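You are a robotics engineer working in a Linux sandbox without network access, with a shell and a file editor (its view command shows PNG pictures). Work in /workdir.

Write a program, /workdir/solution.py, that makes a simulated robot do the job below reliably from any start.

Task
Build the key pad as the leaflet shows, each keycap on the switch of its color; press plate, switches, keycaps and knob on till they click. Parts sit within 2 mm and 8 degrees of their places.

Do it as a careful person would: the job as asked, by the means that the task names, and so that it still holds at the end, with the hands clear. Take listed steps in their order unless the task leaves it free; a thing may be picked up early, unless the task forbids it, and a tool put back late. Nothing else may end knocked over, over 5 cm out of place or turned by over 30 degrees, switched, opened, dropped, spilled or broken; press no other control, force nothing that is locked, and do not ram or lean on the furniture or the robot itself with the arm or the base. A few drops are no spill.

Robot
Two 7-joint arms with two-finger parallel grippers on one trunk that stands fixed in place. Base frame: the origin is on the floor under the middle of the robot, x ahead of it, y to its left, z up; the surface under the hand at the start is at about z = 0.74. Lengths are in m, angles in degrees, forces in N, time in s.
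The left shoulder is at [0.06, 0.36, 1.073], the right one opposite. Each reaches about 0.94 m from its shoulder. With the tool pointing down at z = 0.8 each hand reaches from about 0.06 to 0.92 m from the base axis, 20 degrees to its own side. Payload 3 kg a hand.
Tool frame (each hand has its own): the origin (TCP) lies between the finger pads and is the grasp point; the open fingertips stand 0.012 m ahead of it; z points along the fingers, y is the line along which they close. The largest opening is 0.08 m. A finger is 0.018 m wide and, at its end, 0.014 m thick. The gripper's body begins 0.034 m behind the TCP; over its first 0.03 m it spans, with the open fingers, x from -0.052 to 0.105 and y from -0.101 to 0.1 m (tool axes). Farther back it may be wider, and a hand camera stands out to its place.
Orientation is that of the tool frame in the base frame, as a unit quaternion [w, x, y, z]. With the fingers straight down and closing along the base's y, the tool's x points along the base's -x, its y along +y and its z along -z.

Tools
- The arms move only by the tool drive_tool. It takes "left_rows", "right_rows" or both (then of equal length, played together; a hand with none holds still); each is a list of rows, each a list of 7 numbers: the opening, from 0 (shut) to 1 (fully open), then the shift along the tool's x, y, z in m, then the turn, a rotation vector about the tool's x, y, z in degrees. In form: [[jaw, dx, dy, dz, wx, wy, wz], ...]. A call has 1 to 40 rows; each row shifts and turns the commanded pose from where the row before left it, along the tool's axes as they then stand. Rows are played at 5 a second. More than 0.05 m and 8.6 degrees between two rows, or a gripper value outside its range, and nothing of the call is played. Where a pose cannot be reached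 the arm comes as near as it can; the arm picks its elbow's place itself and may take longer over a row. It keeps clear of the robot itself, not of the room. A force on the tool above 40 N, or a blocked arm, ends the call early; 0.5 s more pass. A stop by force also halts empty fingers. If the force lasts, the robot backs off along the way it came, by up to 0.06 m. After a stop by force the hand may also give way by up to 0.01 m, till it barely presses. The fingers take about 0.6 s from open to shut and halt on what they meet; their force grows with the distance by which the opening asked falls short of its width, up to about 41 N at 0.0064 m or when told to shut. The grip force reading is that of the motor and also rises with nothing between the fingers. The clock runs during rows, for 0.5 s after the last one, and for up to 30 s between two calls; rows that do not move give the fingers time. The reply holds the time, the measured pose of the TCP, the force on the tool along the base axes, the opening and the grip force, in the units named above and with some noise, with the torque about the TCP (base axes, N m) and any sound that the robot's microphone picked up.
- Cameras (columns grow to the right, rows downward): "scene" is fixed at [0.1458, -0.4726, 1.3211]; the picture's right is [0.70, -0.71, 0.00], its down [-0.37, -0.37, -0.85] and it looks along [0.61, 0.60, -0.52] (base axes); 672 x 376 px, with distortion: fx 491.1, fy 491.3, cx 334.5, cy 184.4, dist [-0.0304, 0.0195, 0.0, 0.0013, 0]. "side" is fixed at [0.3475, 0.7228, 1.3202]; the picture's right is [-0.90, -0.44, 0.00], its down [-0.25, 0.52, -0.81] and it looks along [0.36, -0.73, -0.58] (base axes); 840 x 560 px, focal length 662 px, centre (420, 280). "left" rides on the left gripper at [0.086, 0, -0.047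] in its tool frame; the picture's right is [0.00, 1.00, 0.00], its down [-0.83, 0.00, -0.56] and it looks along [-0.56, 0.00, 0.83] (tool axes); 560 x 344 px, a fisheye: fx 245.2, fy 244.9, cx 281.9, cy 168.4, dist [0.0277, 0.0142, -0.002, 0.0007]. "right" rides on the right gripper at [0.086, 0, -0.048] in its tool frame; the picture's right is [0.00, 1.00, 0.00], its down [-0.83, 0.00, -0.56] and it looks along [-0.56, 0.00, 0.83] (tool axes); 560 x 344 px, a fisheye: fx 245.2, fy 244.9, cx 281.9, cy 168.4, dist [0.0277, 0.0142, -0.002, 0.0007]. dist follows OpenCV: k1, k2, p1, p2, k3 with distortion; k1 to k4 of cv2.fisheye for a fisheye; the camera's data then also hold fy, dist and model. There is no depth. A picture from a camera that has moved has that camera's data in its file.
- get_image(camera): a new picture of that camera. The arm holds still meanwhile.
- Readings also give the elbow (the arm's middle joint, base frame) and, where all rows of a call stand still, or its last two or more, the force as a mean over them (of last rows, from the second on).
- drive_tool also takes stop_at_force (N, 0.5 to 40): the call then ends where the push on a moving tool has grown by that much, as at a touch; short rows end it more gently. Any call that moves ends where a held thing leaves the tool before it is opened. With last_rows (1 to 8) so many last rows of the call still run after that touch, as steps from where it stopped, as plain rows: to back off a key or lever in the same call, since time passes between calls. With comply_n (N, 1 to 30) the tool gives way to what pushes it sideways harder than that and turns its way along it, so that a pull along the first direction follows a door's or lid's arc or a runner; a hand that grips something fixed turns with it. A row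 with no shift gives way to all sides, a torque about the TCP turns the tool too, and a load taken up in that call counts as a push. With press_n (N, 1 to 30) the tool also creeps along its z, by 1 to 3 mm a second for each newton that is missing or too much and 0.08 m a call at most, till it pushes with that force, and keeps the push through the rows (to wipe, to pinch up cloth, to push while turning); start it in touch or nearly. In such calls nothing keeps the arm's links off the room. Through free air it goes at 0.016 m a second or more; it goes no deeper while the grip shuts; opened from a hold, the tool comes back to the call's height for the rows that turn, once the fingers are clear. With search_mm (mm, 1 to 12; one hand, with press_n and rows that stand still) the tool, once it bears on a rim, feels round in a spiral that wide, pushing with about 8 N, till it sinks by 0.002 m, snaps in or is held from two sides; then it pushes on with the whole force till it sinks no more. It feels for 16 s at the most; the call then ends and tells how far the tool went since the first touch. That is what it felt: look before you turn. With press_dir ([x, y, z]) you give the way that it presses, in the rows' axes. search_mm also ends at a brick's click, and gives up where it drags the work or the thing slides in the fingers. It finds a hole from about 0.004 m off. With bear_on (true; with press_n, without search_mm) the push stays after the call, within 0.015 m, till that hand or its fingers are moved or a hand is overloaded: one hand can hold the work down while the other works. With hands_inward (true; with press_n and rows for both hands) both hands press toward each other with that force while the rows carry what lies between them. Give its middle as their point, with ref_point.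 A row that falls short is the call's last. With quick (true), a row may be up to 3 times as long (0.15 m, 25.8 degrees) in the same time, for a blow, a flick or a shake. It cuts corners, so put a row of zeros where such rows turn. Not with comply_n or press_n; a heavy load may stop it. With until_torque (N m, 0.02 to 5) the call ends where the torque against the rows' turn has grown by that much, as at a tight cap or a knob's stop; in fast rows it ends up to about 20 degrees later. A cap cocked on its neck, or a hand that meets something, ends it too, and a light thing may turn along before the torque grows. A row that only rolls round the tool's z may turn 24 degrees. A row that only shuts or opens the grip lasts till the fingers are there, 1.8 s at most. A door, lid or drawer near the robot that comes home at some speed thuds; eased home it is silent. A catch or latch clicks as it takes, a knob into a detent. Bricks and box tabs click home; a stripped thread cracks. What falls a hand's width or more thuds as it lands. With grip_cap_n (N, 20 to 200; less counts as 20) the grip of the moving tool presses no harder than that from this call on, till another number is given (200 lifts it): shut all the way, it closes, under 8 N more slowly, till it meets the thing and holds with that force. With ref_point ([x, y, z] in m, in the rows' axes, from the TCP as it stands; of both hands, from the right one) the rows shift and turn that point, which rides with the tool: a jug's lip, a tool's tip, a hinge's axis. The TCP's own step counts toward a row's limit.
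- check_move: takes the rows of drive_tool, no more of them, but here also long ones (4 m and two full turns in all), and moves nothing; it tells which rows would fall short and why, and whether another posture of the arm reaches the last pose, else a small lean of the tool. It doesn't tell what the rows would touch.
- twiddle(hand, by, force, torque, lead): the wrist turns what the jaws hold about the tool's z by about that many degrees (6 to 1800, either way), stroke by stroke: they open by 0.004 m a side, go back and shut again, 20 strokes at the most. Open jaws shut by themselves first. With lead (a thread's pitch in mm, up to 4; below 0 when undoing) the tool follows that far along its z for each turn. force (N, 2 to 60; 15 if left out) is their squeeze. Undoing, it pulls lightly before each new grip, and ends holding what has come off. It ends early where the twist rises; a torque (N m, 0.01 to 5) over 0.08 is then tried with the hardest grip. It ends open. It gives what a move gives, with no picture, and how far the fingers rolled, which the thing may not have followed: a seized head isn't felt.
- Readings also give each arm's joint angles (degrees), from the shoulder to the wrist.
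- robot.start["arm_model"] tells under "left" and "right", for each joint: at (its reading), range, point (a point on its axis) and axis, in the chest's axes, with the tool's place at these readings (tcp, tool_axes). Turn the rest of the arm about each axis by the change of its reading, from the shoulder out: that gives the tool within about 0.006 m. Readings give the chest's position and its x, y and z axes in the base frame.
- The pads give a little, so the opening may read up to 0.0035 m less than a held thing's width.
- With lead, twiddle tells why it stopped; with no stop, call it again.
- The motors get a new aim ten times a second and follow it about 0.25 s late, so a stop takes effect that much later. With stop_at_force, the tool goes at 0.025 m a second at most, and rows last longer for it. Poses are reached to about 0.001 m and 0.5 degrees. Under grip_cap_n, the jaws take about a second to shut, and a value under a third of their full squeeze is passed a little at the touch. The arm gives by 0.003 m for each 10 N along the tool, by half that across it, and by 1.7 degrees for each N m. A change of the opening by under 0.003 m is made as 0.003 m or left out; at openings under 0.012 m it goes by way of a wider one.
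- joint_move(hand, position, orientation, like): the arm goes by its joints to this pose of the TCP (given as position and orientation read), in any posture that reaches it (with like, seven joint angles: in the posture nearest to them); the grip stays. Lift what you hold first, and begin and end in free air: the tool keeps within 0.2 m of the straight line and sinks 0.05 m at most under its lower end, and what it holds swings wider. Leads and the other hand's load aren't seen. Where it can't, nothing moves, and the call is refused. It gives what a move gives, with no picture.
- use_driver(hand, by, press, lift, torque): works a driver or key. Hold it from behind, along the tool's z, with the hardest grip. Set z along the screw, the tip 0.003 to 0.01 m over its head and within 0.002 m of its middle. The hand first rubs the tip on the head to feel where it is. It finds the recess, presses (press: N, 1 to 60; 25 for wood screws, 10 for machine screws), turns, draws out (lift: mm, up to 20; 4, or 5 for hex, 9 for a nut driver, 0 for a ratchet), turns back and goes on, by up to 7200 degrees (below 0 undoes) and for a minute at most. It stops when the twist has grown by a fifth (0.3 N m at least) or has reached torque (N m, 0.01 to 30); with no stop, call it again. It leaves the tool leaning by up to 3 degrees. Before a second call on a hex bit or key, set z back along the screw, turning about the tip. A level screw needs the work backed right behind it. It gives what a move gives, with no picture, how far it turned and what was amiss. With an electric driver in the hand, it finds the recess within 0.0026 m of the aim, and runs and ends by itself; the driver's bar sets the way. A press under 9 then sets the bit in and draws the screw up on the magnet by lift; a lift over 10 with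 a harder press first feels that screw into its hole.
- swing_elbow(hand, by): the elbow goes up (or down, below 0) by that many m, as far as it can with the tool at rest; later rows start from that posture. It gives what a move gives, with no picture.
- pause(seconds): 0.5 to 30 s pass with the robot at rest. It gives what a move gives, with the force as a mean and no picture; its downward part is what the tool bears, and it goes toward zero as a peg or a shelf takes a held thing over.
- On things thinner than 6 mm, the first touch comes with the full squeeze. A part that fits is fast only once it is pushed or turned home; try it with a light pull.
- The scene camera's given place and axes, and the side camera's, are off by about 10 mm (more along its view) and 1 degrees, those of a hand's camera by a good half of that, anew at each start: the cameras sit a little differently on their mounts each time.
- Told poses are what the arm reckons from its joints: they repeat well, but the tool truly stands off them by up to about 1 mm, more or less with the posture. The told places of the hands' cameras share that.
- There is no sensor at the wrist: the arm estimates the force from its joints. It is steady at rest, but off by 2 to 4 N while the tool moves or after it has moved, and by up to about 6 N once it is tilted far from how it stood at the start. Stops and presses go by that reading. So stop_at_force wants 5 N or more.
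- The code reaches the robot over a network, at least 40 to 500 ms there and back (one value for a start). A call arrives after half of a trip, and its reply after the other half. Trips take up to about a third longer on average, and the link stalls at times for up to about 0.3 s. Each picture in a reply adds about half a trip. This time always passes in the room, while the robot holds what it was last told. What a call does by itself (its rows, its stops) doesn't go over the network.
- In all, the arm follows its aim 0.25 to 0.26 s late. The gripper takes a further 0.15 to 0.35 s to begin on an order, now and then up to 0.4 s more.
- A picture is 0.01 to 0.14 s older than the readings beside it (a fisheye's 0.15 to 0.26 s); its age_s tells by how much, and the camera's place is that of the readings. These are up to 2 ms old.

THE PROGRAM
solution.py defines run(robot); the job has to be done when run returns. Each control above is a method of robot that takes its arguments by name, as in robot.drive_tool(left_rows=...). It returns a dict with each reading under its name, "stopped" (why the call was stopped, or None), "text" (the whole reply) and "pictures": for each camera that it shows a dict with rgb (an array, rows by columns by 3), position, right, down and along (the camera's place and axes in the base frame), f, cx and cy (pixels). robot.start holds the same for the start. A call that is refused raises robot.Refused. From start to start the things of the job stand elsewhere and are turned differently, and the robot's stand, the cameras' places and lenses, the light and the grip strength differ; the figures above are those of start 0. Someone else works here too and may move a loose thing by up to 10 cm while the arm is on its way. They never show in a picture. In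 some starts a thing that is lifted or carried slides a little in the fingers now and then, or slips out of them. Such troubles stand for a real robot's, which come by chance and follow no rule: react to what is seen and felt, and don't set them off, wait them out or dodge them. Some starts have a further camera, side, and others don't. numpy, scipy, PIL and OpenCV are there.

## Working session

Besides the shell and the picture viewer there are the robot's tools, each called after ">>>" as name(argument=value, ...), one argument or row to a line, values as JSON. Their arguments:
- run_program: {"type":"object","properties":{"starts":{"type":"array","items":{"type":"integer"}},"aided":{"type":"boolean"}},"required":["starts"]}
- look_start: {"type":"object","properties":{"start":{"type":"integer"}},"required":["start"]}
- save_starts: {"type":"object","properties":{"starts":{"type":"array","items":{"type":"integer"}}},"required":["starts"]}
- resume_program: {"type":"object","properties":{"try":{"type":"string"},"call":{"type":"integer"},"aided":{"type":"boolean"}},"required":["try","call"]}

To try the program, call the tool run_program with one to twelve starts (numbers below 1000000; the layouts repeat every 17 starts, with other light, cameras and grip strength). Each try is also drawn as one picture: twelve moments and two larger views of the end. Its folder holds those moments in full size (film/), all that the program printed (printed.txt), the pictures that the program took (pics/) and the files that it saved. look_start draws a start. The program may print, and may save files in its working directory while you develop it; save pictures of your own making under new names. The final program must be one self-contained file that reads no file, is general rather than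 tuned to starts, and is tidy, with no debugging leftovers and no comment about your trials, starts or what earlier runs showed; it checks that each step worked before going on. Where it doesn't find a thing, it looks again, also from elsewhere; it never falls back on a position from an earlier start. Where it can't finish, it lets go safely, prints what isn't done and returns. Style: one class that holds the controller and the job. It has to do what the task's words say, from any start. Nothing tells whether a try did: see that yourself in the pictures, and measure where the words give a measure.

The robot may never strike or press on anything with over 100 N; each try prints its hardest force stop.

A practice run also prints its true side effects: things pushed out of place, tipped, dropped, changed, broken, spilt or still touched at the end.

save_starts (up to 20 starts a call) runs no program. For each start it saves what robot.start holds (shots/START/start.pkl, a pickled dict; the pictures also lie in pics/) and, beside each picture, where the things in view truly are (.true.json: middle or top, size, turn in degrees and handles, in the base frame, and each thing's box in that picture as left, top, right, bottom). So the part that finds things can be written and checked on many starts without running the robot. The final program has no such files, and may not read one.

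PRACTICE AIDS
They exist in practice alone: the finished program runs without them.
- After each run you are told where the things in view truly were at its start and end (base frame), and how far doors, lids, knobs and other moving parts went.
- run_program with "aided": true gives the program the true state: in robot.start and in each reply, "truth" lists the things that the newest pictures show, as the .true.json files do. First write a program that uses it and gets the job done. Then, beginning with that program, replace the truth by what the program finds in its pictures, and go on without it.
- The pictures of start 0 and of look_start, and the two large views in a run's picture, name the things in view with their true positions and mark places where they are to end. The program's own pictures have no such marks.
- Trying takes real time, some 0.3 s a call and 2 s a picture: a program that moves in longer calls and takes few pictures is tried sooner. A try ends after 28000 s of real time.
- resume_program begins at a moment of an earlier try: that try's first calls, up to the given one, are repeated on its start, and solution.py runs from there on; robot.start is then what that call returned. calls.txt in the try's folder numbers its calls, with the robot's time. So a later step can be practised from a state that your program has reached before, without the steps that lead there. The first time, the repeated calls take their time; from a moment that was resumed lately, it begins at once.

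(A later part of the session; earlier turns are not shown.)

```bash
cd /workdir && cat src/b_search.py src/c_parts.py src/d_space.py
```

```text
# ---------------------------------------------------------------------------- searching the table

def feature(view, name):
    """A picture of one quality, on a scale on which steps compare across lighting."""
    if name not in view.features:
        red, green, blue = np.log(cv2.GaussianBlur(view.light, (0, 0), 0.8) + 0.01).transpose(2, 0, 1)
        shade = np.log(view.light.mean(2) + 0.01)
        view.features.update(shade=shade, greenish=green - red, warm=cv2.dilate(red - blue, np.ones((3, 3))),
                             vivid=np.ptp([red, green, blue], axis=0),
                             lines=cv2.dilate(shade, np.ones((3, 3))))
    return view.features[name]


def on_leaflet(points):
    """Points of the pad (mm) where the leaflet's view from above shows them, in the leaflet's frame."""
    across, up = 100 + 0.92 * points[:, 0] / MM, 46 + 0.92 * points[:, 1] / MM
    return np.c_[across, up * np.sin(LEAFLET_LEAN), up * np.cos(LEAFLET_LEAN)] * MM


def probes_of(kind):
    """What marks a body: a list of (feature, step, points where it is higher, points where it is lower)."""
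    def border(width, depth, count, gap, z=0):
        points, normals = square(0 * UP, width, depth, z, count, 0.75)
        return points - normals * gap * MM, points + normals * gap * MM

    if kind == "plate":
        holes = np.vstack([KEYS, SHAFT])
        return [("shade", 0.7, np.vstack([holes + [13 * MM, 0, 0], holes - [13 * MM, 0, 0]]), np.vstack([holes, holes])),
                ("shade", 0.3, *border(132, 58, 3, 5))]
    if kind == "board":
        lines, ways = join([square(key, 12, 12, 0, 1, 0) for key in KEYS])
        return [("lines", 0.6, lines, lines + ways * 7 * MM), ("shade", 0.3, *border(132, 58, 4, 6)[::-1])]
    if kind == "base":
        beside = np.vstack([POSTS * [0.7, 1, 1], POSTS * [1, 0, 1]]) + 14 * MM * UP
        return [("shade", 0.6, *border(146, 74, 4, 6, 12)[::-1]),
                ("warm", 0.7, np.tile(POSTS, (2, 1)) + 18 * MM * UP, beside)]
    if kind == "tray":
        return [("greenish", 0.15, *border(*TRAY_SHAPE[:2], 6, 7, 8)[::-1])]
    frame = border(140, 68, 3, 0)[0]
    return [("shade", 0.7, on_leaflet(border(140, 68, 3, 9)[1]), on_leaflet(frame)),
            ("vivid", 0.6, on_leaflet(KEYS), on_leaflet(KEYS * [0, 1, 0] + [36 * MM, 0, 0])),
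            ("vivid", 0.6, on_leaflet(KEYS), on_leaflet(KEYS * [1, 0, 0]))]


def search(kind, view, middle, span, cell, count=1):
    """The best matches of a level body whose origin lies within 'span' of a point, at its height."""
    probes = probes_of(kind)
    pad = int(max(norm(points).max() for probe in probes for points in probe[2:]) / cell) + 2
    nx, ny = (2 * np.array(span) / cell).astype(int) + 1
    corner = np.array(middle) - [*span, 0]
    grid = np.dstack([*np.meshgrid(np.arange(-pad, nx + pad), np.arange(-pad, ny + pad), indexing="ij"),
                      np.zeros((nx + 2 * pad, ny + 2 * pad))]) * cell + corner
    maps = {}

    def shifted(name, point):
        level = round(point[2] / (2 * MM))
        if (name, level) not in maps:
            uv = project(view, grid + level * 2 * MM * UP)
            maps[name, level] = np.where(in_picture(view, uv), sample(feature(view, name), uv), np.nan)
        i, j = np.round(point[:2] / cell).astype(int) + pad
        return maps[name, level][i:i + nx, j:j + ny]

    best, yaws = np.full((nx, ny), -1.0), np.zeros((nx, ny))
    for yaw in range(0, 180 if kind in ("base", "tray") else 360, 4):
        R, score = rot("z", yaw), 1.0
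        for name, step, highs, lows in probes:
            total = sum(np.fmax(np.tanh((shifted(name, a) - shifted(name, b)) / step), -0.2)
                        for a, b in zip(highs @ R.T, lows @ R.T))
            score = score * np.maximum(total / len(highs), 0)
        yaws[score > best], best = yaw, np.maximum(best, score)
    found = []
    for _ in range(count):
        i, j = np.unravel_index(cv2.GaussianBlur(best, (0, 0), 0.8).argmax(), best.shape)
        found.append(body(kind, corner + [i * cell, j * cell, 0], rot("z", yaws[i, j])))
        found[-1].score = best[i, j] ** (1 / len(probes))
        cv2.circle(best, (int(j), int(i)), int((0.12 if kind == "tray" else 0.04) / cell), 0, -1)
    return found


def colours_on(leaflet, view):
    """The colours of the keys in the leaflet's view from above, or None if they aren't plain to see."""
    colours = []
    for key in KEYS:
        uv = project(view, on_leaflet(ring(key, 3, 0, 8)[0]) @ leaflet.R.T + leaflet.p)
        shares = {colour: np.median(sample(painted(view, colour), uv[None])) for colour in HUES}
        colours += [colour for colour in HUES if shares[colour] > 0.2 and in_picture(view, uv).all()]
    return colours if sorted(colours) == sorted(HUES) else None


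# ---------------------------------------------------------------------------- small parts

def heart(part):
    return part.p + part.R[:, 2] * HEART[part.kind]


def lay_out(view, middle, span, cell, others):
    """The pixels that show a level square round a point, and which of its cells are in sight."""
    steps = np.arange(-round(span / cell), round(span / cell) + 1) * cell
    grid = middle + np.dstack([*np.meshgrid(steps, steps), np.zeros((len(steps),) * 2)])
    uv, few = project(view, grid), grid[::3, ::3]
    behind = hidden(view.p, few.reshape(-1, 3), view.blocks + boxes_of(*others)).reshape(few.shape[:2])
    sight = in_picture(view, uv) & ~behind.repeat(3, 0).repeat(3, 1)[:len(steps), :len(steps)]
    return uv, sight & (grid[..., 2] < view.p[2] - 0.45 * norm(grid - view.p))


def evidence(view, colour, uv, close=False):
    """What speaks for a part: its colour (-1 to 1); for the knob, edges with twice their angle as the phase.

    In a close look the colour is judged by how the middle stands out from its surroundings.
    """
    if colour:
        vivid, least, weight = sample(painted(view, colour), uv), HUES[colour][2], 1
        if close:
            rim = norm(np.dstack(np.indices(vivid.shape)) / len(vivid) - 0.5)
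            inside, outside = np.percentile(vivid[rim < 0.13], 65), np.percentile(vivid[abs(rim - 0.3) < 0.05], 65)
            least, weight = min(least + 0.03, (inside + outside) / 2), np.clip((inside - outside) / 0.15, 0, 1)
        return np.clip((vivid - least) * 24, -1, 1) * weight
    gy, gx = np.gradient(sample(feature(view, "shade"), uv))
    tensor = cv2.GaussianBlur(np.dstack([gx * gx - gy * gy, 2 * gx * gy, gx * gx + gy * gy]), (0, 0), 0.7)
    plain = np.clip(-np.max([evidence(view, name, uv) for name in HUES], 0), 0, 1)
    return (tensor[..., 0] + 1j * tensor[..., 1]) / (tensor[..., 2] + 0.04 ** 2) * cv2.erode(plain, np.ones((3, 3)))


def correlate(image, kernel):
    return fftconvolve(image, kernel[::-1, ::-1].conj(), "same").real


def spots(colour, layouts, cell, count):
    """Where the views agree on a patch of a colour, or on the knob's top: a list of (cell, strength)."""
    steps = np.arange(-round(13 * MM / cell), round(13 * MM / cell) + 1) * cell / MM
    offsets = steps + 1j * steps[:, None]
    kernel = np.exp(-(np.abs(offsets) / 7.5) ** 3 if colour
                    else 2j * np.angle(offsets) - (np.abs(offsets) - KNOB_SHAPE[0]) ** 2)
    kernel /= np.abs(kernel).sum()
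    total = sum(correlate(evidence(view, colour, uv) * sight, kernel) for view, uv, sight in layouts)
    seen = sum(correlate(sight * 1.0, np.abs(kernel)) for _, _, sight in layouts)
    score = (total + seen * bool(colour)) / (1 + bool(colour)) / np.maximum(seen, 1.7)
    found = []
    for _ in range(count):
        row, column = np.unravel_index(score.argmax(), score.shape)
        if score[row, column] > 0.3:
            found.append((np.array([column, row]) - len(score) // 2, score[row, column]))
        cv2.circle(score, (int(column), int(row)), int(13 * MM / cell), 0, -1)
    return found


def sketch(part, view, shadow, size):
    """How a part shows in the evidence; shadow maps points to the cells of a square of that size."""
    if part.kind == "knob":
        image = np.zeros((size, size), complex)
        points, tangents, _ = edges_of(part, view)["any"]
        a, b = (shadow(q @ part.R.T + part.p) for q in (points, points + tangents * MM))
        columns, rows = np.clip(np.round(a).astype(int), 0, size - 1).T
        image[rows, columns] = -np.exp(2j * np.arctan2(*(b - a).T[::-1])) * 10
        return image
    image, height = np.zeros((size, size), np.uint8), (view.p - part.p) @ part.R[:, 2] / MM
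    layers = [(taper, 255) for taper in TAPERS[part.kind]] + [(HOUSING, 0), (STEM, 0)] * (part.kind == "switch")
    for taper, paint in sorted(layers, key=lambda layer: -max(layer[0][2] - height, height - layer[0][3])):
        corners = shadow(taper_corners(*taper - np.array([0.6, 0.6, 0, 0])) @ part.R.T + part.p)
        cv2.fillConvexPoly(image, cv2.convexHull(np.round(corners * 16).astype(np.int32)), paint, cv2.LINE_8, 4)
    return image / 255


def attitudes(tilts):
    """The ways a square part can lie at some tilts."""
    return [rot("z", yaw) @ rot("y", tilt) for tilt in tilts for yaw in range(0, 360 if tilt % 180 else 90, 15)]


def identify(colour, spot, views, others):
    """The part of a colour (the knob, if None) that best explains the views round a spot."""
    cell, half = 0.6 * MM, 50
    looks = []
    for view in views:
        uv, sight = lay_out(view, spot, half * cell, cell, others)
        if sight[half - 15:half + 16, half - 15:half + 16].mean() > 0.6:
            looks.append((view, evidence(view, colour, uv, True) * sight))
    looks = sorted(looks, key=lambda look: norm(look[0].p - spot))[:4]
    if len(looks) < 2:
        return None
    shifts = np.array(list(product(range(-6, 7), range(-6, 7), range(-6, 7, 2)))) * MM

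    def shadow(view, points):
        rays = points - view.p
        return (view.p + rays * ((spot[2] - view.p[2]) / rays[:, 2:]) - spot)[:, :2] / cell + half

    def place(kind, R):
        part, total = body(kind, spot - R[:, 2] * HEART[kind], R, colour), 0
        for view, image in looks:
            kernel = sketch(part, view, lambda points: shadow(view, points) - 20, 61)
            total = total + sample(correlate(image, kernel), shadow(view, spot + shifts)[None])[0]
        part.p, part.match = part.p + shifts[total.argmax()], total.max()
        return part

    def refine(part):
        fit([part], [view for view, _ in looks], (2, 2, 2, 10, 10, 10), others, (4, 3, 2, 1.5))
        sketches = [sketch(part, view, lambda points: shadow(view, points), 2 * half + 1) for view, _ in looks]
        part.match = sum((image * drawn.conj()).real.sum() for (_, image), drawn in zip(looks, sketches))
        part.cover = part.match / sum(np.abs(drawn).sum() for drawn in sketches)
        return part

    kinds, tried = ("switch", "keycap") if colour else ("knob",), []
    for tilts in ((0, 180), (30, 65, 100, 135)) if colour else ((0,), (90,)):
        for kind in kinds:
            placings = sorted((place(kind, R) for R in attitudes(tilts)), key=lambda part: -part.match)
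            tried += [refine(next(part for part in placings if abs(tilt_of(part.R) - tilt) < 1)) for tilt in tilts]
    most = max(part.match for part in tried)
    return max(tried, key=lambda part: part.match / max(most, 1) + 0.5 * part.score + 0.06 * (tilt_of(part.R) < 20))


# ---------------------------------------------------------------------------- room to move

# The gripper's body, its camera, the flange and the last link (mm).
HAND_BULK = [((-52, -101, -110), (33, 101, -34)), ((33, -20, -100), (106, 20, -34)),
             slab(50, 90, -150, -105), slab(50, 50, -270, -150)]


def finger_boxes(tool, narrow, wide):
    """The room that the fingers take between two openings."""
    a, b = narrow / 2 / MM, wide / 2 / MM
    return [box(tool, (-w, s * (a + inner), z0), (w, s * (b + outer), z1)) for s in (-1, 1)
            for w, inner, outer, z0, z1 in ((9, 0, 14, -8, TIP / MM), (11, 4, 30, -40, -6))]


def clearance(boxes, obstacles, far=30 * MM):
    """The least gap between some boxes and a stack of others, below 0 where they overlap."""
    (pa, Ra, ha), (pb, Rb, hb) = stack(boxes), obstacles
    outside = np.abs(np.einsum("nmi,mij->nmj", pa[:, None] - pb, Rb)) - hb
    i, j = np.nonzero(norm(np.maximum(outside, 0)) - norm(ha)[:, None] < far)
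    if not len(i):
        return far
    a, b = Ra[i].transpose(0, 2, 1), Rb[j].transpose(0, 2, 1)
    axes = np.concatenate([a, b, np.cross(a[:, :, None], b[:, None]).reshape(-1, 9, 3)], 1)
    size = norm(axes)
    apart = (np.abs(axes @ (pa[i] - pb[j])[..., None]) - np.abs(axes @ Ra[i]) @ ha[i][..., None]
             - np.abs(axes @ Rb[j]) @ hb[j][..., None])[..., 0]
    return min(far, np.where(size > 0.02, apart / np.maximum(size, 0.02), -1).max(1).min())


def pointing(yaw, lean=(0, 0, 0)):
    """The tool's axes: down, turned by yaw (at 0 its camera is toward the robot), then leant."""
    return turn(lean) @ rot("z", yaw) @ TOOL_DOWN


def yaw_and_lean(R):
    axis = np.cross(-UP, R[:, 2])
    lean = unit(axis) * np.arctan2(norm(axis), -R[2, 2])
    return yaw_of(turn(-lean) @ R @ TOOL_DOWN), lean


def describe_arm(name, start):
    """An arm's measures, and the place of its camera in the tool's frame."""
    model = start["arm_model"][name]
    points = np.array(model["point"])
    chest = np.array(start["chest position"])
    back = (points[4] - model["tcp"]) @ np.array(model["tool_axes"][2])
    twist = np.sort(np.array(model["range"][6]) * -np.sign(np.dot(model["axis"][6], model["tool_axes"][2])))
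    return Record(name=name, shoulder=chest + points[1], upper=norm(points[3] - points[1]),
                  fore=norm(points[4] - points[3]), length=-back, twist=twist,
                  offset=np.sqrt(norm(points[4] - model["tcp"]) ** 2 - back ** 2),
                  side=np.sign(points[1][1]), mount=np.zeros(6), level=None, jaw=1.0, held=None, view=None)


def posture(arm, tool):
    """How the arm stands, elbow up, at a pose of the tool: stretch, twist of the last joint, links."""
    z = tool.R[:, 2]
    flange = tool.p - arm.length * z
    forearm = unit(flange - arm.shoulder)
    for _ in range(3):
        pivot = unit(np.cross(forearm, z))
        wrist = flange - arm.offset * np.cross(z, pivot)
        stretch = norm(wrist - arm.shoulder)
        line = (wrist - arm.shoulder) / stretch
        along = (stretch ** 2 + arm.upper ** 2 - arm.fore ** 2) / (2 * stretch)
        elbow = arm.shoulder + line * along + unit(UP - line * line[2]) * np.sqrt(max(arm.upper ** 2 - along ** 2, 0))
        forearm = unit(unit(wrist - elbow) - 0.2 * UP)
    middle = arm.twist.mean()
    twist = middle + wrap(-np.degrees(np.arctan2(*(pivot @ tool.R)[:2])) - middle)
    links = []
    for a, b, wide in ((elbow, wrist, 0.11), (arm.shoulder, elbow, 0.08)):
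        way = unit(b - a)
        across = unit(np.cross(UP, way))
        links.append(((a + b) / 2, np.array([way, across, np.cross(way, across)]).T,
                      np.array([norm(b - a) / 2 + 0.045, wide, 0.055])))
    return Record(stretch=stretch, twist=twist, links=links, wrist=wrist, elbow=elbow)


def between(arm, a, b, shift, angle):
    """Poses from one to another in bounded steps, turning the way that the last joint allows."""
    (yaw_a, lean_a), (yaw_b, lean_b) = yaw_and_lean(a.R), yaw_and_lean(b.R)
    twist = posture(arm, b).twist - posture(arm, a).twist
    swing = twist + wrap(yaw_b - yaw_a - twist)
    count = int(max(norm(b.p - a.p) / shift, np.hypot(swing, np.degrees(norm(lean_b - lean_a))) / angle)) + 1
    return [body("tool", a.p + s * (b.p - a.p), pointing(yaw_a + s * swing, lean_a + s * (lean_b - lean_a)))
            for s in np.arange(1, count + 1) / count]


def lowest(boxes):
    middles, R, half = stack(boxes)
    return (middles[:, 2] - (np.abs(R[:, 2]) * half).sum(1)).min()


def rightings(held):
    """The leans of the tool about its closing line, those first at which what it holds is most upright."""
    return sorted(range(LEANS[0], LEANS[1] + 1, 2), key=lambda lean: tilt_of(TOOL_DOWN @ rot("y", lean) @ held.R))


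def grips_of(part):
    """The ways to take a part, with their costs. With a square grip it can be put into its seat."""
    sizes, large, upright = FITS[part.kind], part.kind not in HEART, tilt_of(part.R) < 25
    swings = range(0, 360, 180 if large else 15 if part.kind == "knob" else 90)
    shifts = (0, 12, -12, 25, -25, 38, -38) if large else (0, 2, -2, 4, -4, 7, -7)
    skews = (0, 18, -18, 35, -35) if upright and part.kind in TAPERS else (0,)
    loose = sizes.depths[1:] if large else np.array([2.5, 1, -0.6]) * MM
    grips = []
    for swing, skew, lean in product(swings, skews, (0, -8, 8, -15, 15, 22, 29, 36, *LEANS)):
        R = part.R @ rot("z", swing) @ TOOL_DOWN
        slant = 0 if upright else np.degrees(np.arcsin(abs(R[2, 1])))
        if slant > (8 if part.kind == "knob" else 46):
            continue
        R = (R if upright else pointing(heading(R[:, 1]) - 90)) @ rot("z", skew) @ rot("y", lean)
        up = part.R[:, 2] @ R
        pitch = np.degrees(np.arctan2(up[0], -up[2]))
        cost = (abs(skew) + slant) / 4 + (abs(lean) / 12 if upright else max(pitch - LEANS[1], LEANS[0] - pitch, 0) / 2)
        width = sizes.width * (1 if part.kind == "knob" else np.abs(R[:, 1] @ part.R)[:2].sum())
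        exact = sizes.depths if upright and lean == skew == 0 else []
        for (rank, depth), shift in product([*enumerate(exact), *enumerate(loose, len(exact))], shifts):
            grips.append(Record(p=part.p + part.R[:, 2] * sizes.waist + R @ [shift * MM, 0, depth - TIP], R=R, width=width,
                                square=rank < len(exact) and abs(shift) != 7,
                                cost=cost + rank + abs(shift) / (15 if large else 2)))
    return grips


def gripped(part, tool):
    """A part in the tool's frame, once the fingers have centred it and turned its sides their way."""
    held = relative(part, tool)
    waist = (held.p + held.R[:, 2] * FITS[part.kind].waist) * [1, 0, 1]
    if part.kind != "knob":
        side = max((sign * axis for axis in held.R.T[:2] for sign in (1, -1)), key=lambda axis: axis[1])
        held.R = turn(unit(np.cross(side, [0, 1, 0])) * np.arccos(min(side[1], 1))) @ held.R
    held.p = waist - held.R[:, 2] * FITS[part.kind].waist
    return held
```

```bash
cd /workdir && cat src/e_move.py src/f_look.py
```

```text
# ---------------------------------------------------------------------------- the robot and its job

class KeyPadBuilder:
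    """Controls the robot and builds the key pad. A step that goes wrong raises RuntimeError."""

    def __init__(self, robot):
        self.robot = robot
        self.readings = dict(robot.start)
        self.arms = [describe_arm(name, robot.start) for name in ("left", "right")]
        self.arm = self.builder = self.arms[0]
        self.things = {"table": body("table", TABLE * UP)}
        self.pad = "base"
        self.colours = []
        self.bad_grips = []
        self.clicks = 0

    # ------------------------------------------------------------------------ moving

    def tool(self):
        w, x, y, z = self.readings[self.arm.name + "_orientation"]
        return body("tool", self.readings[self.arm.name + "_position"], Rotation.from_quat([x, y, z, w]).as_matrix())

    def width(self):
        return self.readings[self.arm.name + "_gripper_width"]

    def force(self):
        name = self.arm.name
        return np.array(self.readings.get(name + "_mean force", self.readings[name + "_ft_force"]))

    def play(self, poses, rest, **options):
        """Drives the hand through the poses, then rests for some rows; tells whether a force stopped it."""
        rows, last = [], self.tool()
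        for pose in poses + [poses[-1] if poses else last] * rest:
            step = relative(pose, last)
            rows.append([self.arm.jaw, *step.p.tolist(), *np.degrees(turn_of(step.R)).tolist()])
            last = pose
        for first in range(0, len(rows), 40):
            self.readings = self.robot.drive_tool(**{self.arm.name + "_rows": rows[first:first + 40]}, **options)
            self.clicks += sum(line.startswith("heard") and ("snap" in line or "click" in line)
                               for line in self.readings["text"].splitlines())
            stopped = self.readings["stopped"]
            if stopped and "left the tool" in stopped:
                self.note_loss()
            if stopped:
                return True
        return False

    def note_loss(self):
        """The held part has left the fingers: it is to be looked for under them."""
        if self.arm.held:
            part = placed(self.arm.held, self.tool())
            self.things[part.name] = body(part.kind, [*part.p[:2], TABLE + 3 * MM], rot("z", yaw_of(part.R)), part.colour)
            self.arm.held = None
            raise RuntimeError(f"the {part.name} has slipped out of the fingers")

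    def go(self, goal, step=10 * MM, rest=2, **options):
        """A short straight move. It is made in whole millimetres, as the arm rounds its aim to them."""
        start = self.tool()
        R = goal.R if norm(turn_of(start.R.T @ goal.R)) > 0.007 else start.R
        end = body("tool", start.p + np.round(goal.p - start.p, 3), R)
        return self.play(between(self.arm, start, end, step, 6), rest, **options)

    def shift(self, way, **options):
        tool = self.tool()
        return self.go(body("tool", tool.p + way, tool.R), **options)

    def settle(self, goal):
        """Comes as near to a pose as the arm can aim."""
        for _ in range(3):
            if self.go(goal, 5 * MM):
                raise RuntimeError("the hand has met something on its way")
            if np.abs(self.tool().p - goal.p).max() < 0.6 * MM:
                return

    def set_jaw(self, opening, rest=5):
        self.arm.jaw = float(np.clip(opening / OPENING, 0, 1))
        self.play([], rest)

    def obstacles(self, *but):
        return stack(boxes_of(*(part for name, thing in self.things.items() if name not in but
                                for part in with_load(thing))))

    def in_reach(self, arm, pose, obstacles, stretch=STRETCH):
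        """Whether an arm can take a pose, with its links and the gripper's body clear of everything."""
        stand = posture(arm, pose)
        return (stand.stretch < stretch and arm.twist[0] + 8 < stand.twist < arm.twist[1] - 8
                and clearance([box(pose, *corners) for corners in HAND_BULK] + stand.links, obstacles, 5 * MM) > 4 * MM)

    def is_free(self, pose, obstacles, stretch=STRETCH):
        """Whether the hand can pass a pose, with room to spare for its fingers and what they hold."""
        boxes = finger_boxes(pose, self.width(), max(self.width(), self.arm.jaw * OPENING))
        if self.arm.held:
            boxes += boxes_of(placed(self.arm.held, pose))
        return lowest(boxes) > TABLE + 25 * MM and clearance(boxes, obstacles, 8 * MM) > 7 * MM and self.in_reach(self.arm, pose, obstacles, stretch)

    def travel(self, goal, rest=4):
        """Goes up as far as is needed, across, and down to a pose."""
        arm, start, obstacles = self.arm, self.tool(), self.obstacles()
        for level in np.arange(min(start.p[2], goal.p[2]), PARK[2] + 0.05, 8 * MM):
            a, b = (body("tool", [*pose.p[:2], max(pose.p[2], level)], pose.R) for pose in (start, goal))
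            if all(self.is_free(pose, obstacles, STRETCH + 0.012) for pose in between(arm, a, b, 10 * MM, 6)[::-1]):
                break
        else:
            raise RuntimeError("there is no free way for the hand")
        poses, step = [], (0.015 if arm.held else 0.035)
        for first, last in ((start, a), (a, b), (b, goal)):
            if norm(last.p - first.p) > 1e-4 or first is a:
                poses += between(arm, first, last, step, 7.5) + [last]
        if self.play(poses, rest - 1):
            raise RuntimeError("the hand has met something on its way")
        miss = relative(self.tool(), goal)
        if norm(miss.p) > 6 * MM or norm(turn_of(miss.R)) > 0.05:
            raise RuntimeError("the hand has not reached its aim")

    def park(self):
        self.travel(body("tool", PARK * [1, self.arm.side, 1], TOOL_DOWN), rest=2)

    def use(self, arm):
        """Lets one arm work; the other one makes room."""
        if arm is not self.arm:
            self.park()
            self.arm = arm
            self.things["table"].p[2] = arm.level or TABLE

    # ------------------------------------------------------------------------ looking

    def hand_view(self, picture):
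        view, tool = make_view(picture), self.tool()
        set_mount(view, self.arm.mount)
        view.tool, view.blocks = tool, blinds(tool, self.width())
        self.arm.view = view
        return view

    def look(self):
        return self.hand_view(self.robot.get_image(camera=self.arm.name)["pictures"][self.arm.name])

    def would_see(self, pose, points):
        """The share of the points that the hand's camera would show from a pose."""
        view = Record(**vars(self.arm.view))
        camera = placed(relative(body("camera", view.p, view.R), view.tool), pose)
        view.p, view.R = camera.p, camera.R
        blocks = blinds(pose, self.width()) + (boxes_of(placed(self.arm.held, pose)) if self.arm.held else [])
        return np.mean(in_picture(view, project(view, points), 12) & ~hidden(view.p, points, blocks))

    def view(self, point, at, yaw=None, lean=(0, 0, 0)):
        """Takes a picture with a point at a place (mm) in the tool's frame, or as near to that as can be."""
        yaw = yaw_and_lean(self.tool().R)[0] if yaw is None else yaw
        obstacles, inward = self.obstacles(), unit((self.arm.shoulder - point) * [1, 1, 0])
        points = ring(point, 12, 0, 6)[0]
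        changes = product((0, 15, -15, 30, -30, 60, -60, 90, -90, 135, -135, 180), (0, 10, 20, 40, 70), (0, 15, 30, 50, 80, 120))
        for swing, up, back in sorted(changes, key=lambda change: abs(change[0]) + change[1] * 1.5 + change[2] * 1.2):
            R = pointing(yaw + swing) @ turn(np.radians(lean))
            pose = body("tool", point - R @ np.array(at) * MM + (up * UP + back * inward) * MM, R)
            if self.is_free(pose, obstacles) and self.would_see(pose, points) == 1:
                self.travel(pose)
                return self.look()
        raise RuntimeError("there is no place to look from")

    def others(self, *but):
        """The things that can hide part of another."""
        held = [placed(self.arm.held, self.tool())] if self.arm.held else []
        return held + [part for name, thing in self.things.items() if name not in but and name != "table"
                       for part in with_load(thing) if part.kind not in HEART or part.score or part is not thing]

    def survey(self):
        """Finds the leaflet, the trays and the large parts in the first pictures."""
        pictures = self.robot.start["pictures"]
        views = [make_view(pictures[name]) for name in ("scene", "side") if name in pictures]
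        for self.arm in self.arms:
            views.append(self.hand_view(pictures[self.arm.name]))
        for kind, level in LEVELS.items():
            self.things[kind] = max((search(kind, view, ROOM[0] + level * UP, *ROOM[1:])[0]
                                     for view in (views if kind == "leaflet" else views[-2:])), key=lambda m: m.score)
        self.builder, self.helper = sorted(self.arms, key=lambda arm: norm(arm.shoulder - self.things["base"].p))
        for arm in self.arms:
            tray = max(search("tray", arm.view, *ROOM, count=2), key=lambda tray: tray.p[1] * arm.side)
            self.things[arm.name + " tray"] = tray
        self.arm = self.helper
        self.use(self.builder)

    def match(self, name, view, span):
        """The pose of a large thing that lies within a span of where it was, or None."""
        old = self.things[name]
        thing = max((search(old.kind, view, old.p + rise * MM * UP, (span, span), 2 * MM)[0] for rise in (0, -12, 12)),
                    key=lambda m: m.score)
        if old.kind == "base" and thing.R[:, 0] @ old.R[:, 0] < 0:
            thing.R = thing.R @ rot("z", 180)
        thing.load, likeness = old.load, thing.score
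        lean = 6 if old.kind in ("board", "plate") else 1
        fit([thing], [view], (8, 8, 8, lean, lean, 4), self.others(name), (12, 8, 5, 3, 2))
        return thing if likeness > 0.5 and thing.score > 0.5 else None

    def track(self, name, views, slack=(3, 3, 2, 1, 1, 2)):
        """Refines the pose of a large thing; tells whether the views bear it out."""
        thing = copy(self.things[name])
        fit([thing], views, slack, self.others(name), (8, 5, 3, 2, 1.5))
        if thing.score < 0.62 or thing.edges < 20:
            return False
        self.things[name] = thing
        return True

    def sight(self, name, at, yaw):
        """Gets a large thing into view. If it isn't where it was, it is looked for from higher up."""
        for height in (180, 300, 0):
            view = self.view(self.things[name].p, at, yaw)
            thing = self.match(name, view, 0.11)
            if thing and norm(thing.p - self.things[name].p) > 30 * MM:
                self.things[name] = thing
                view = self.view(thing.p, at, yaw)
                thing = self.match(name, view, 0.03)
            if thing:
                self.things[name] = thing
                return view
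            if height:
                view = self.view(self.things[name].p, (20, at[1], height), yaw + height / 4)
                self.things[name] = self.match(name, view, height * MM) or self.things[name]
        raise RuntimeError(f"the {name} is not to be seen")

    def locate(self, name, yaw):
        """Measures the pose of a large thing from two sides."""
        aside, height = (100, 65) if self.arm.held and self.arm.held.kind not in HEART else (35, 85)
        views = [self.sight(name, (10, aside, height), yaw)]
        views.append(self.view(self.things[name].p, (10, -aside, height), yaw))
        if not self.track(name, views, (3, 3, 3, 3, 3, 2)):
            raise RuntimeError(f"the views of the {name} don't agree")
        return views

    def calibrate(self, name):
        """Finds how the hand's camera sits on its mount, from views all round one thing."""
        arm, at = self.arm, (25, 0, 75 if name == "plate" else 115)
        arm.mount[:], yaw = 0, heading(self.things[name].p - arm.shoulder)
        views = [self.sight(name, at, yaw)]
        thing = self.things[name]
        for swing, lean in ((20, (0, 0, 0)), (75, (0, 0, 0)), (110, (18, 0, 0)), (180, (0, 0, 0)), (140, (-18, -15, 0))):
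            views.append(self.view(thing.p, at, yaw - arm.side * swing, lean))
            fit([thing], views, (8, 8, 8, 3, 3, 4), self.others(name), (12, 8, 5, 3, 2, 1.5), arm.mount)
        if thing.score < 0.85:
            raise RuntimeError(f"the views of the {name} don't agree")
        return views

    def read_leaflet(self):
        """Learns from the leaflet which colour goes where."""
        for height, aside in ((110, 0), (150, 30), (90, -30)):
            old = self.things["leaflet"]
            panel = old.p + old.R @ on_leaflet(np.zeros((1, 3)))[0]
            view = self.view(panel, (-20, aside, height), yaw_of(old.R) + 90)
            leaflet = search("leaflet", view, old.p, (0.11, 0.11), 2 * MM)[0]
            self.colours = colours_on(leaflet, view)
            if leaflet.score > 0.75 and self.colours:
                self.things["leaflet"] = leaflet
                self.track("leaflet", [view], (5, 5, 0.5, 0.1, 0.1, 3))
                return
        raise RuntimeError("the leaflet could not be read")

    def seeds(self, views, middle, span, large):
        """Places round a point where a small part may be, by colour (None for the knob)."""
        seeds, cell = {colour: [] for colour in [*HUES, None]}, 1.3 * MM
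        for level in (10, 18, 26, 34, 44):
            centre = np.array([*middle[:2], self.things["table"].p[2] + level * MM])
            if level > 18 and all(norm(thing.p - centre) > span + 0.08 for thing in large if thing.kind in FITS or
                                  thing.kind == "base"):
                break
            layouts = [(view, *lay_out(view, centre, span, cell, large)) for view in views]
            for colour in seeds:
                if colour or level > 10:
                    seeds[colour] += [(strength, centre + [*where * cell, 0 if colour else -8 * MM])
                                      for where, strength in spots(colour, layouts, cell, 4)]
        return {colour: [seed for _, seed in sorted(found, key=lambda spot: -spot[0])[:8]]
                for colour, found in seeds.items()}

    def scan(self, views, middle, span):
        """Notes the loose small parts that some views show round a point; gives their names."""
        for name, thing in self.things.items():
            if thing.kind == "tray" and norm(thing.p - middle) < span + 0.15:
                self.track(name, views, (4, 4, 2, 0.3, 0.3, 2))
        loose = [thing for thing in self.things.values() if thing.kind in HEART]
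        fixed = self.others(*(thing.name for thing in loose))
        walls, found = stack(boxes_of(self.things["table"], *fixed)), {}
        for colour, seeds in self.seeds(views, middle, span, fixed).items():
            for seed in [heart(old) for old in loose if old.colour == colour and norm(old.p - middle) < span] + seeds:
                known = [part for part in fixed + list(found.values()) if part.kind in HEART]
                if any(norm(seed - heart(part)) < 12 * MM for part in known if colour in (None, part.colour)):
                    continue
                part = identify(colour, seed, views, fixed + [part for part in found.values() if part.colour != colour])
                if (part and part.score > 0.5 and part.cover > 0.5 and all(part.name != other.name for other in fixed)
                        and clearance(boxes_of(part), walls) > -3 * MM
                        and part.score + part.cover > (found[part.name].worth if part.name in found else 1.15)):
                    part.worth, found[part.name] = part.score + part.cover, part
        for part in found.values():
            flat = body(part.kind, part.p, rot("z", yaw_of(part.R)), part.colour)
            fit([flat], views, (1, 1, 1, 0, 0, 3), fixed + [other for other in found.values() if other is not part], (3, 2, 1.5))
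            if tilt_of(part.R) < 20 and flat.score > part.score - 0.12:
                part = flat
            self.things[part.name] = part
        return list(found)

    def inspect(self, name, yaw):
        """Looks closely at where a part is thought to be; gives the views if it is there."""
        point = heart(self.things[name])
        views = [self.view(point, at, yaw) for at in ((50, 45, 50), (25, -40, 50))]
        if name not in self.scan(views, point, 55 * MM):
            return None
        return views if norm(heart(self.things[name]) - point) < 15 * MM else self.inspect(name, yaw)

    def hunt(self, name):
        """Looks for a small part: first round where it was, then all over the table."""
        start = self.things.get(name, self.things[self.helper.name + " tray"]).p * [1, 1, 0] + TABLE * UP
        places = [np.array([x, y, TABLE]) for x in (0.45, 0.64, 0.83) for y in np.arange(-0.5, 0.51, 0.2)]
        for place in [start] + sorted(places, key=lambda place: norm(place - start)):
            self.engage(min(self.arms, key=lambda arm: norm(arm.shoulder - place) - 0.08 * (arm is self.arm)))
            yaw = heading(place - self.arm.shoulder)
            try:
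                views = [self.view(place, at, yaw + swing)
                         for at, swing in (((10, 50, 130), 0), ((10, -50, 130), 0), ((10, 0, 130), -90 * self.arm.side))]
            except RuntimeError:
                continue
            if name in self.scan(views, place, 0.17):
                return
        raise RuntimeError(f"the {name} is not to be found")

    def engage(self, arm):
        """Lets an arm work; before its first task the helper gets to know its camera and the small parts."""
        self.use(arm)
        if arm.level is None:
            name = arm.name + " tray"
            views = self.calibrate(name)
            arm.level = self.things["table"].p[2] = self.things[name].p[2]
            self.scan(views, self.things[name].p, 0.2)
```

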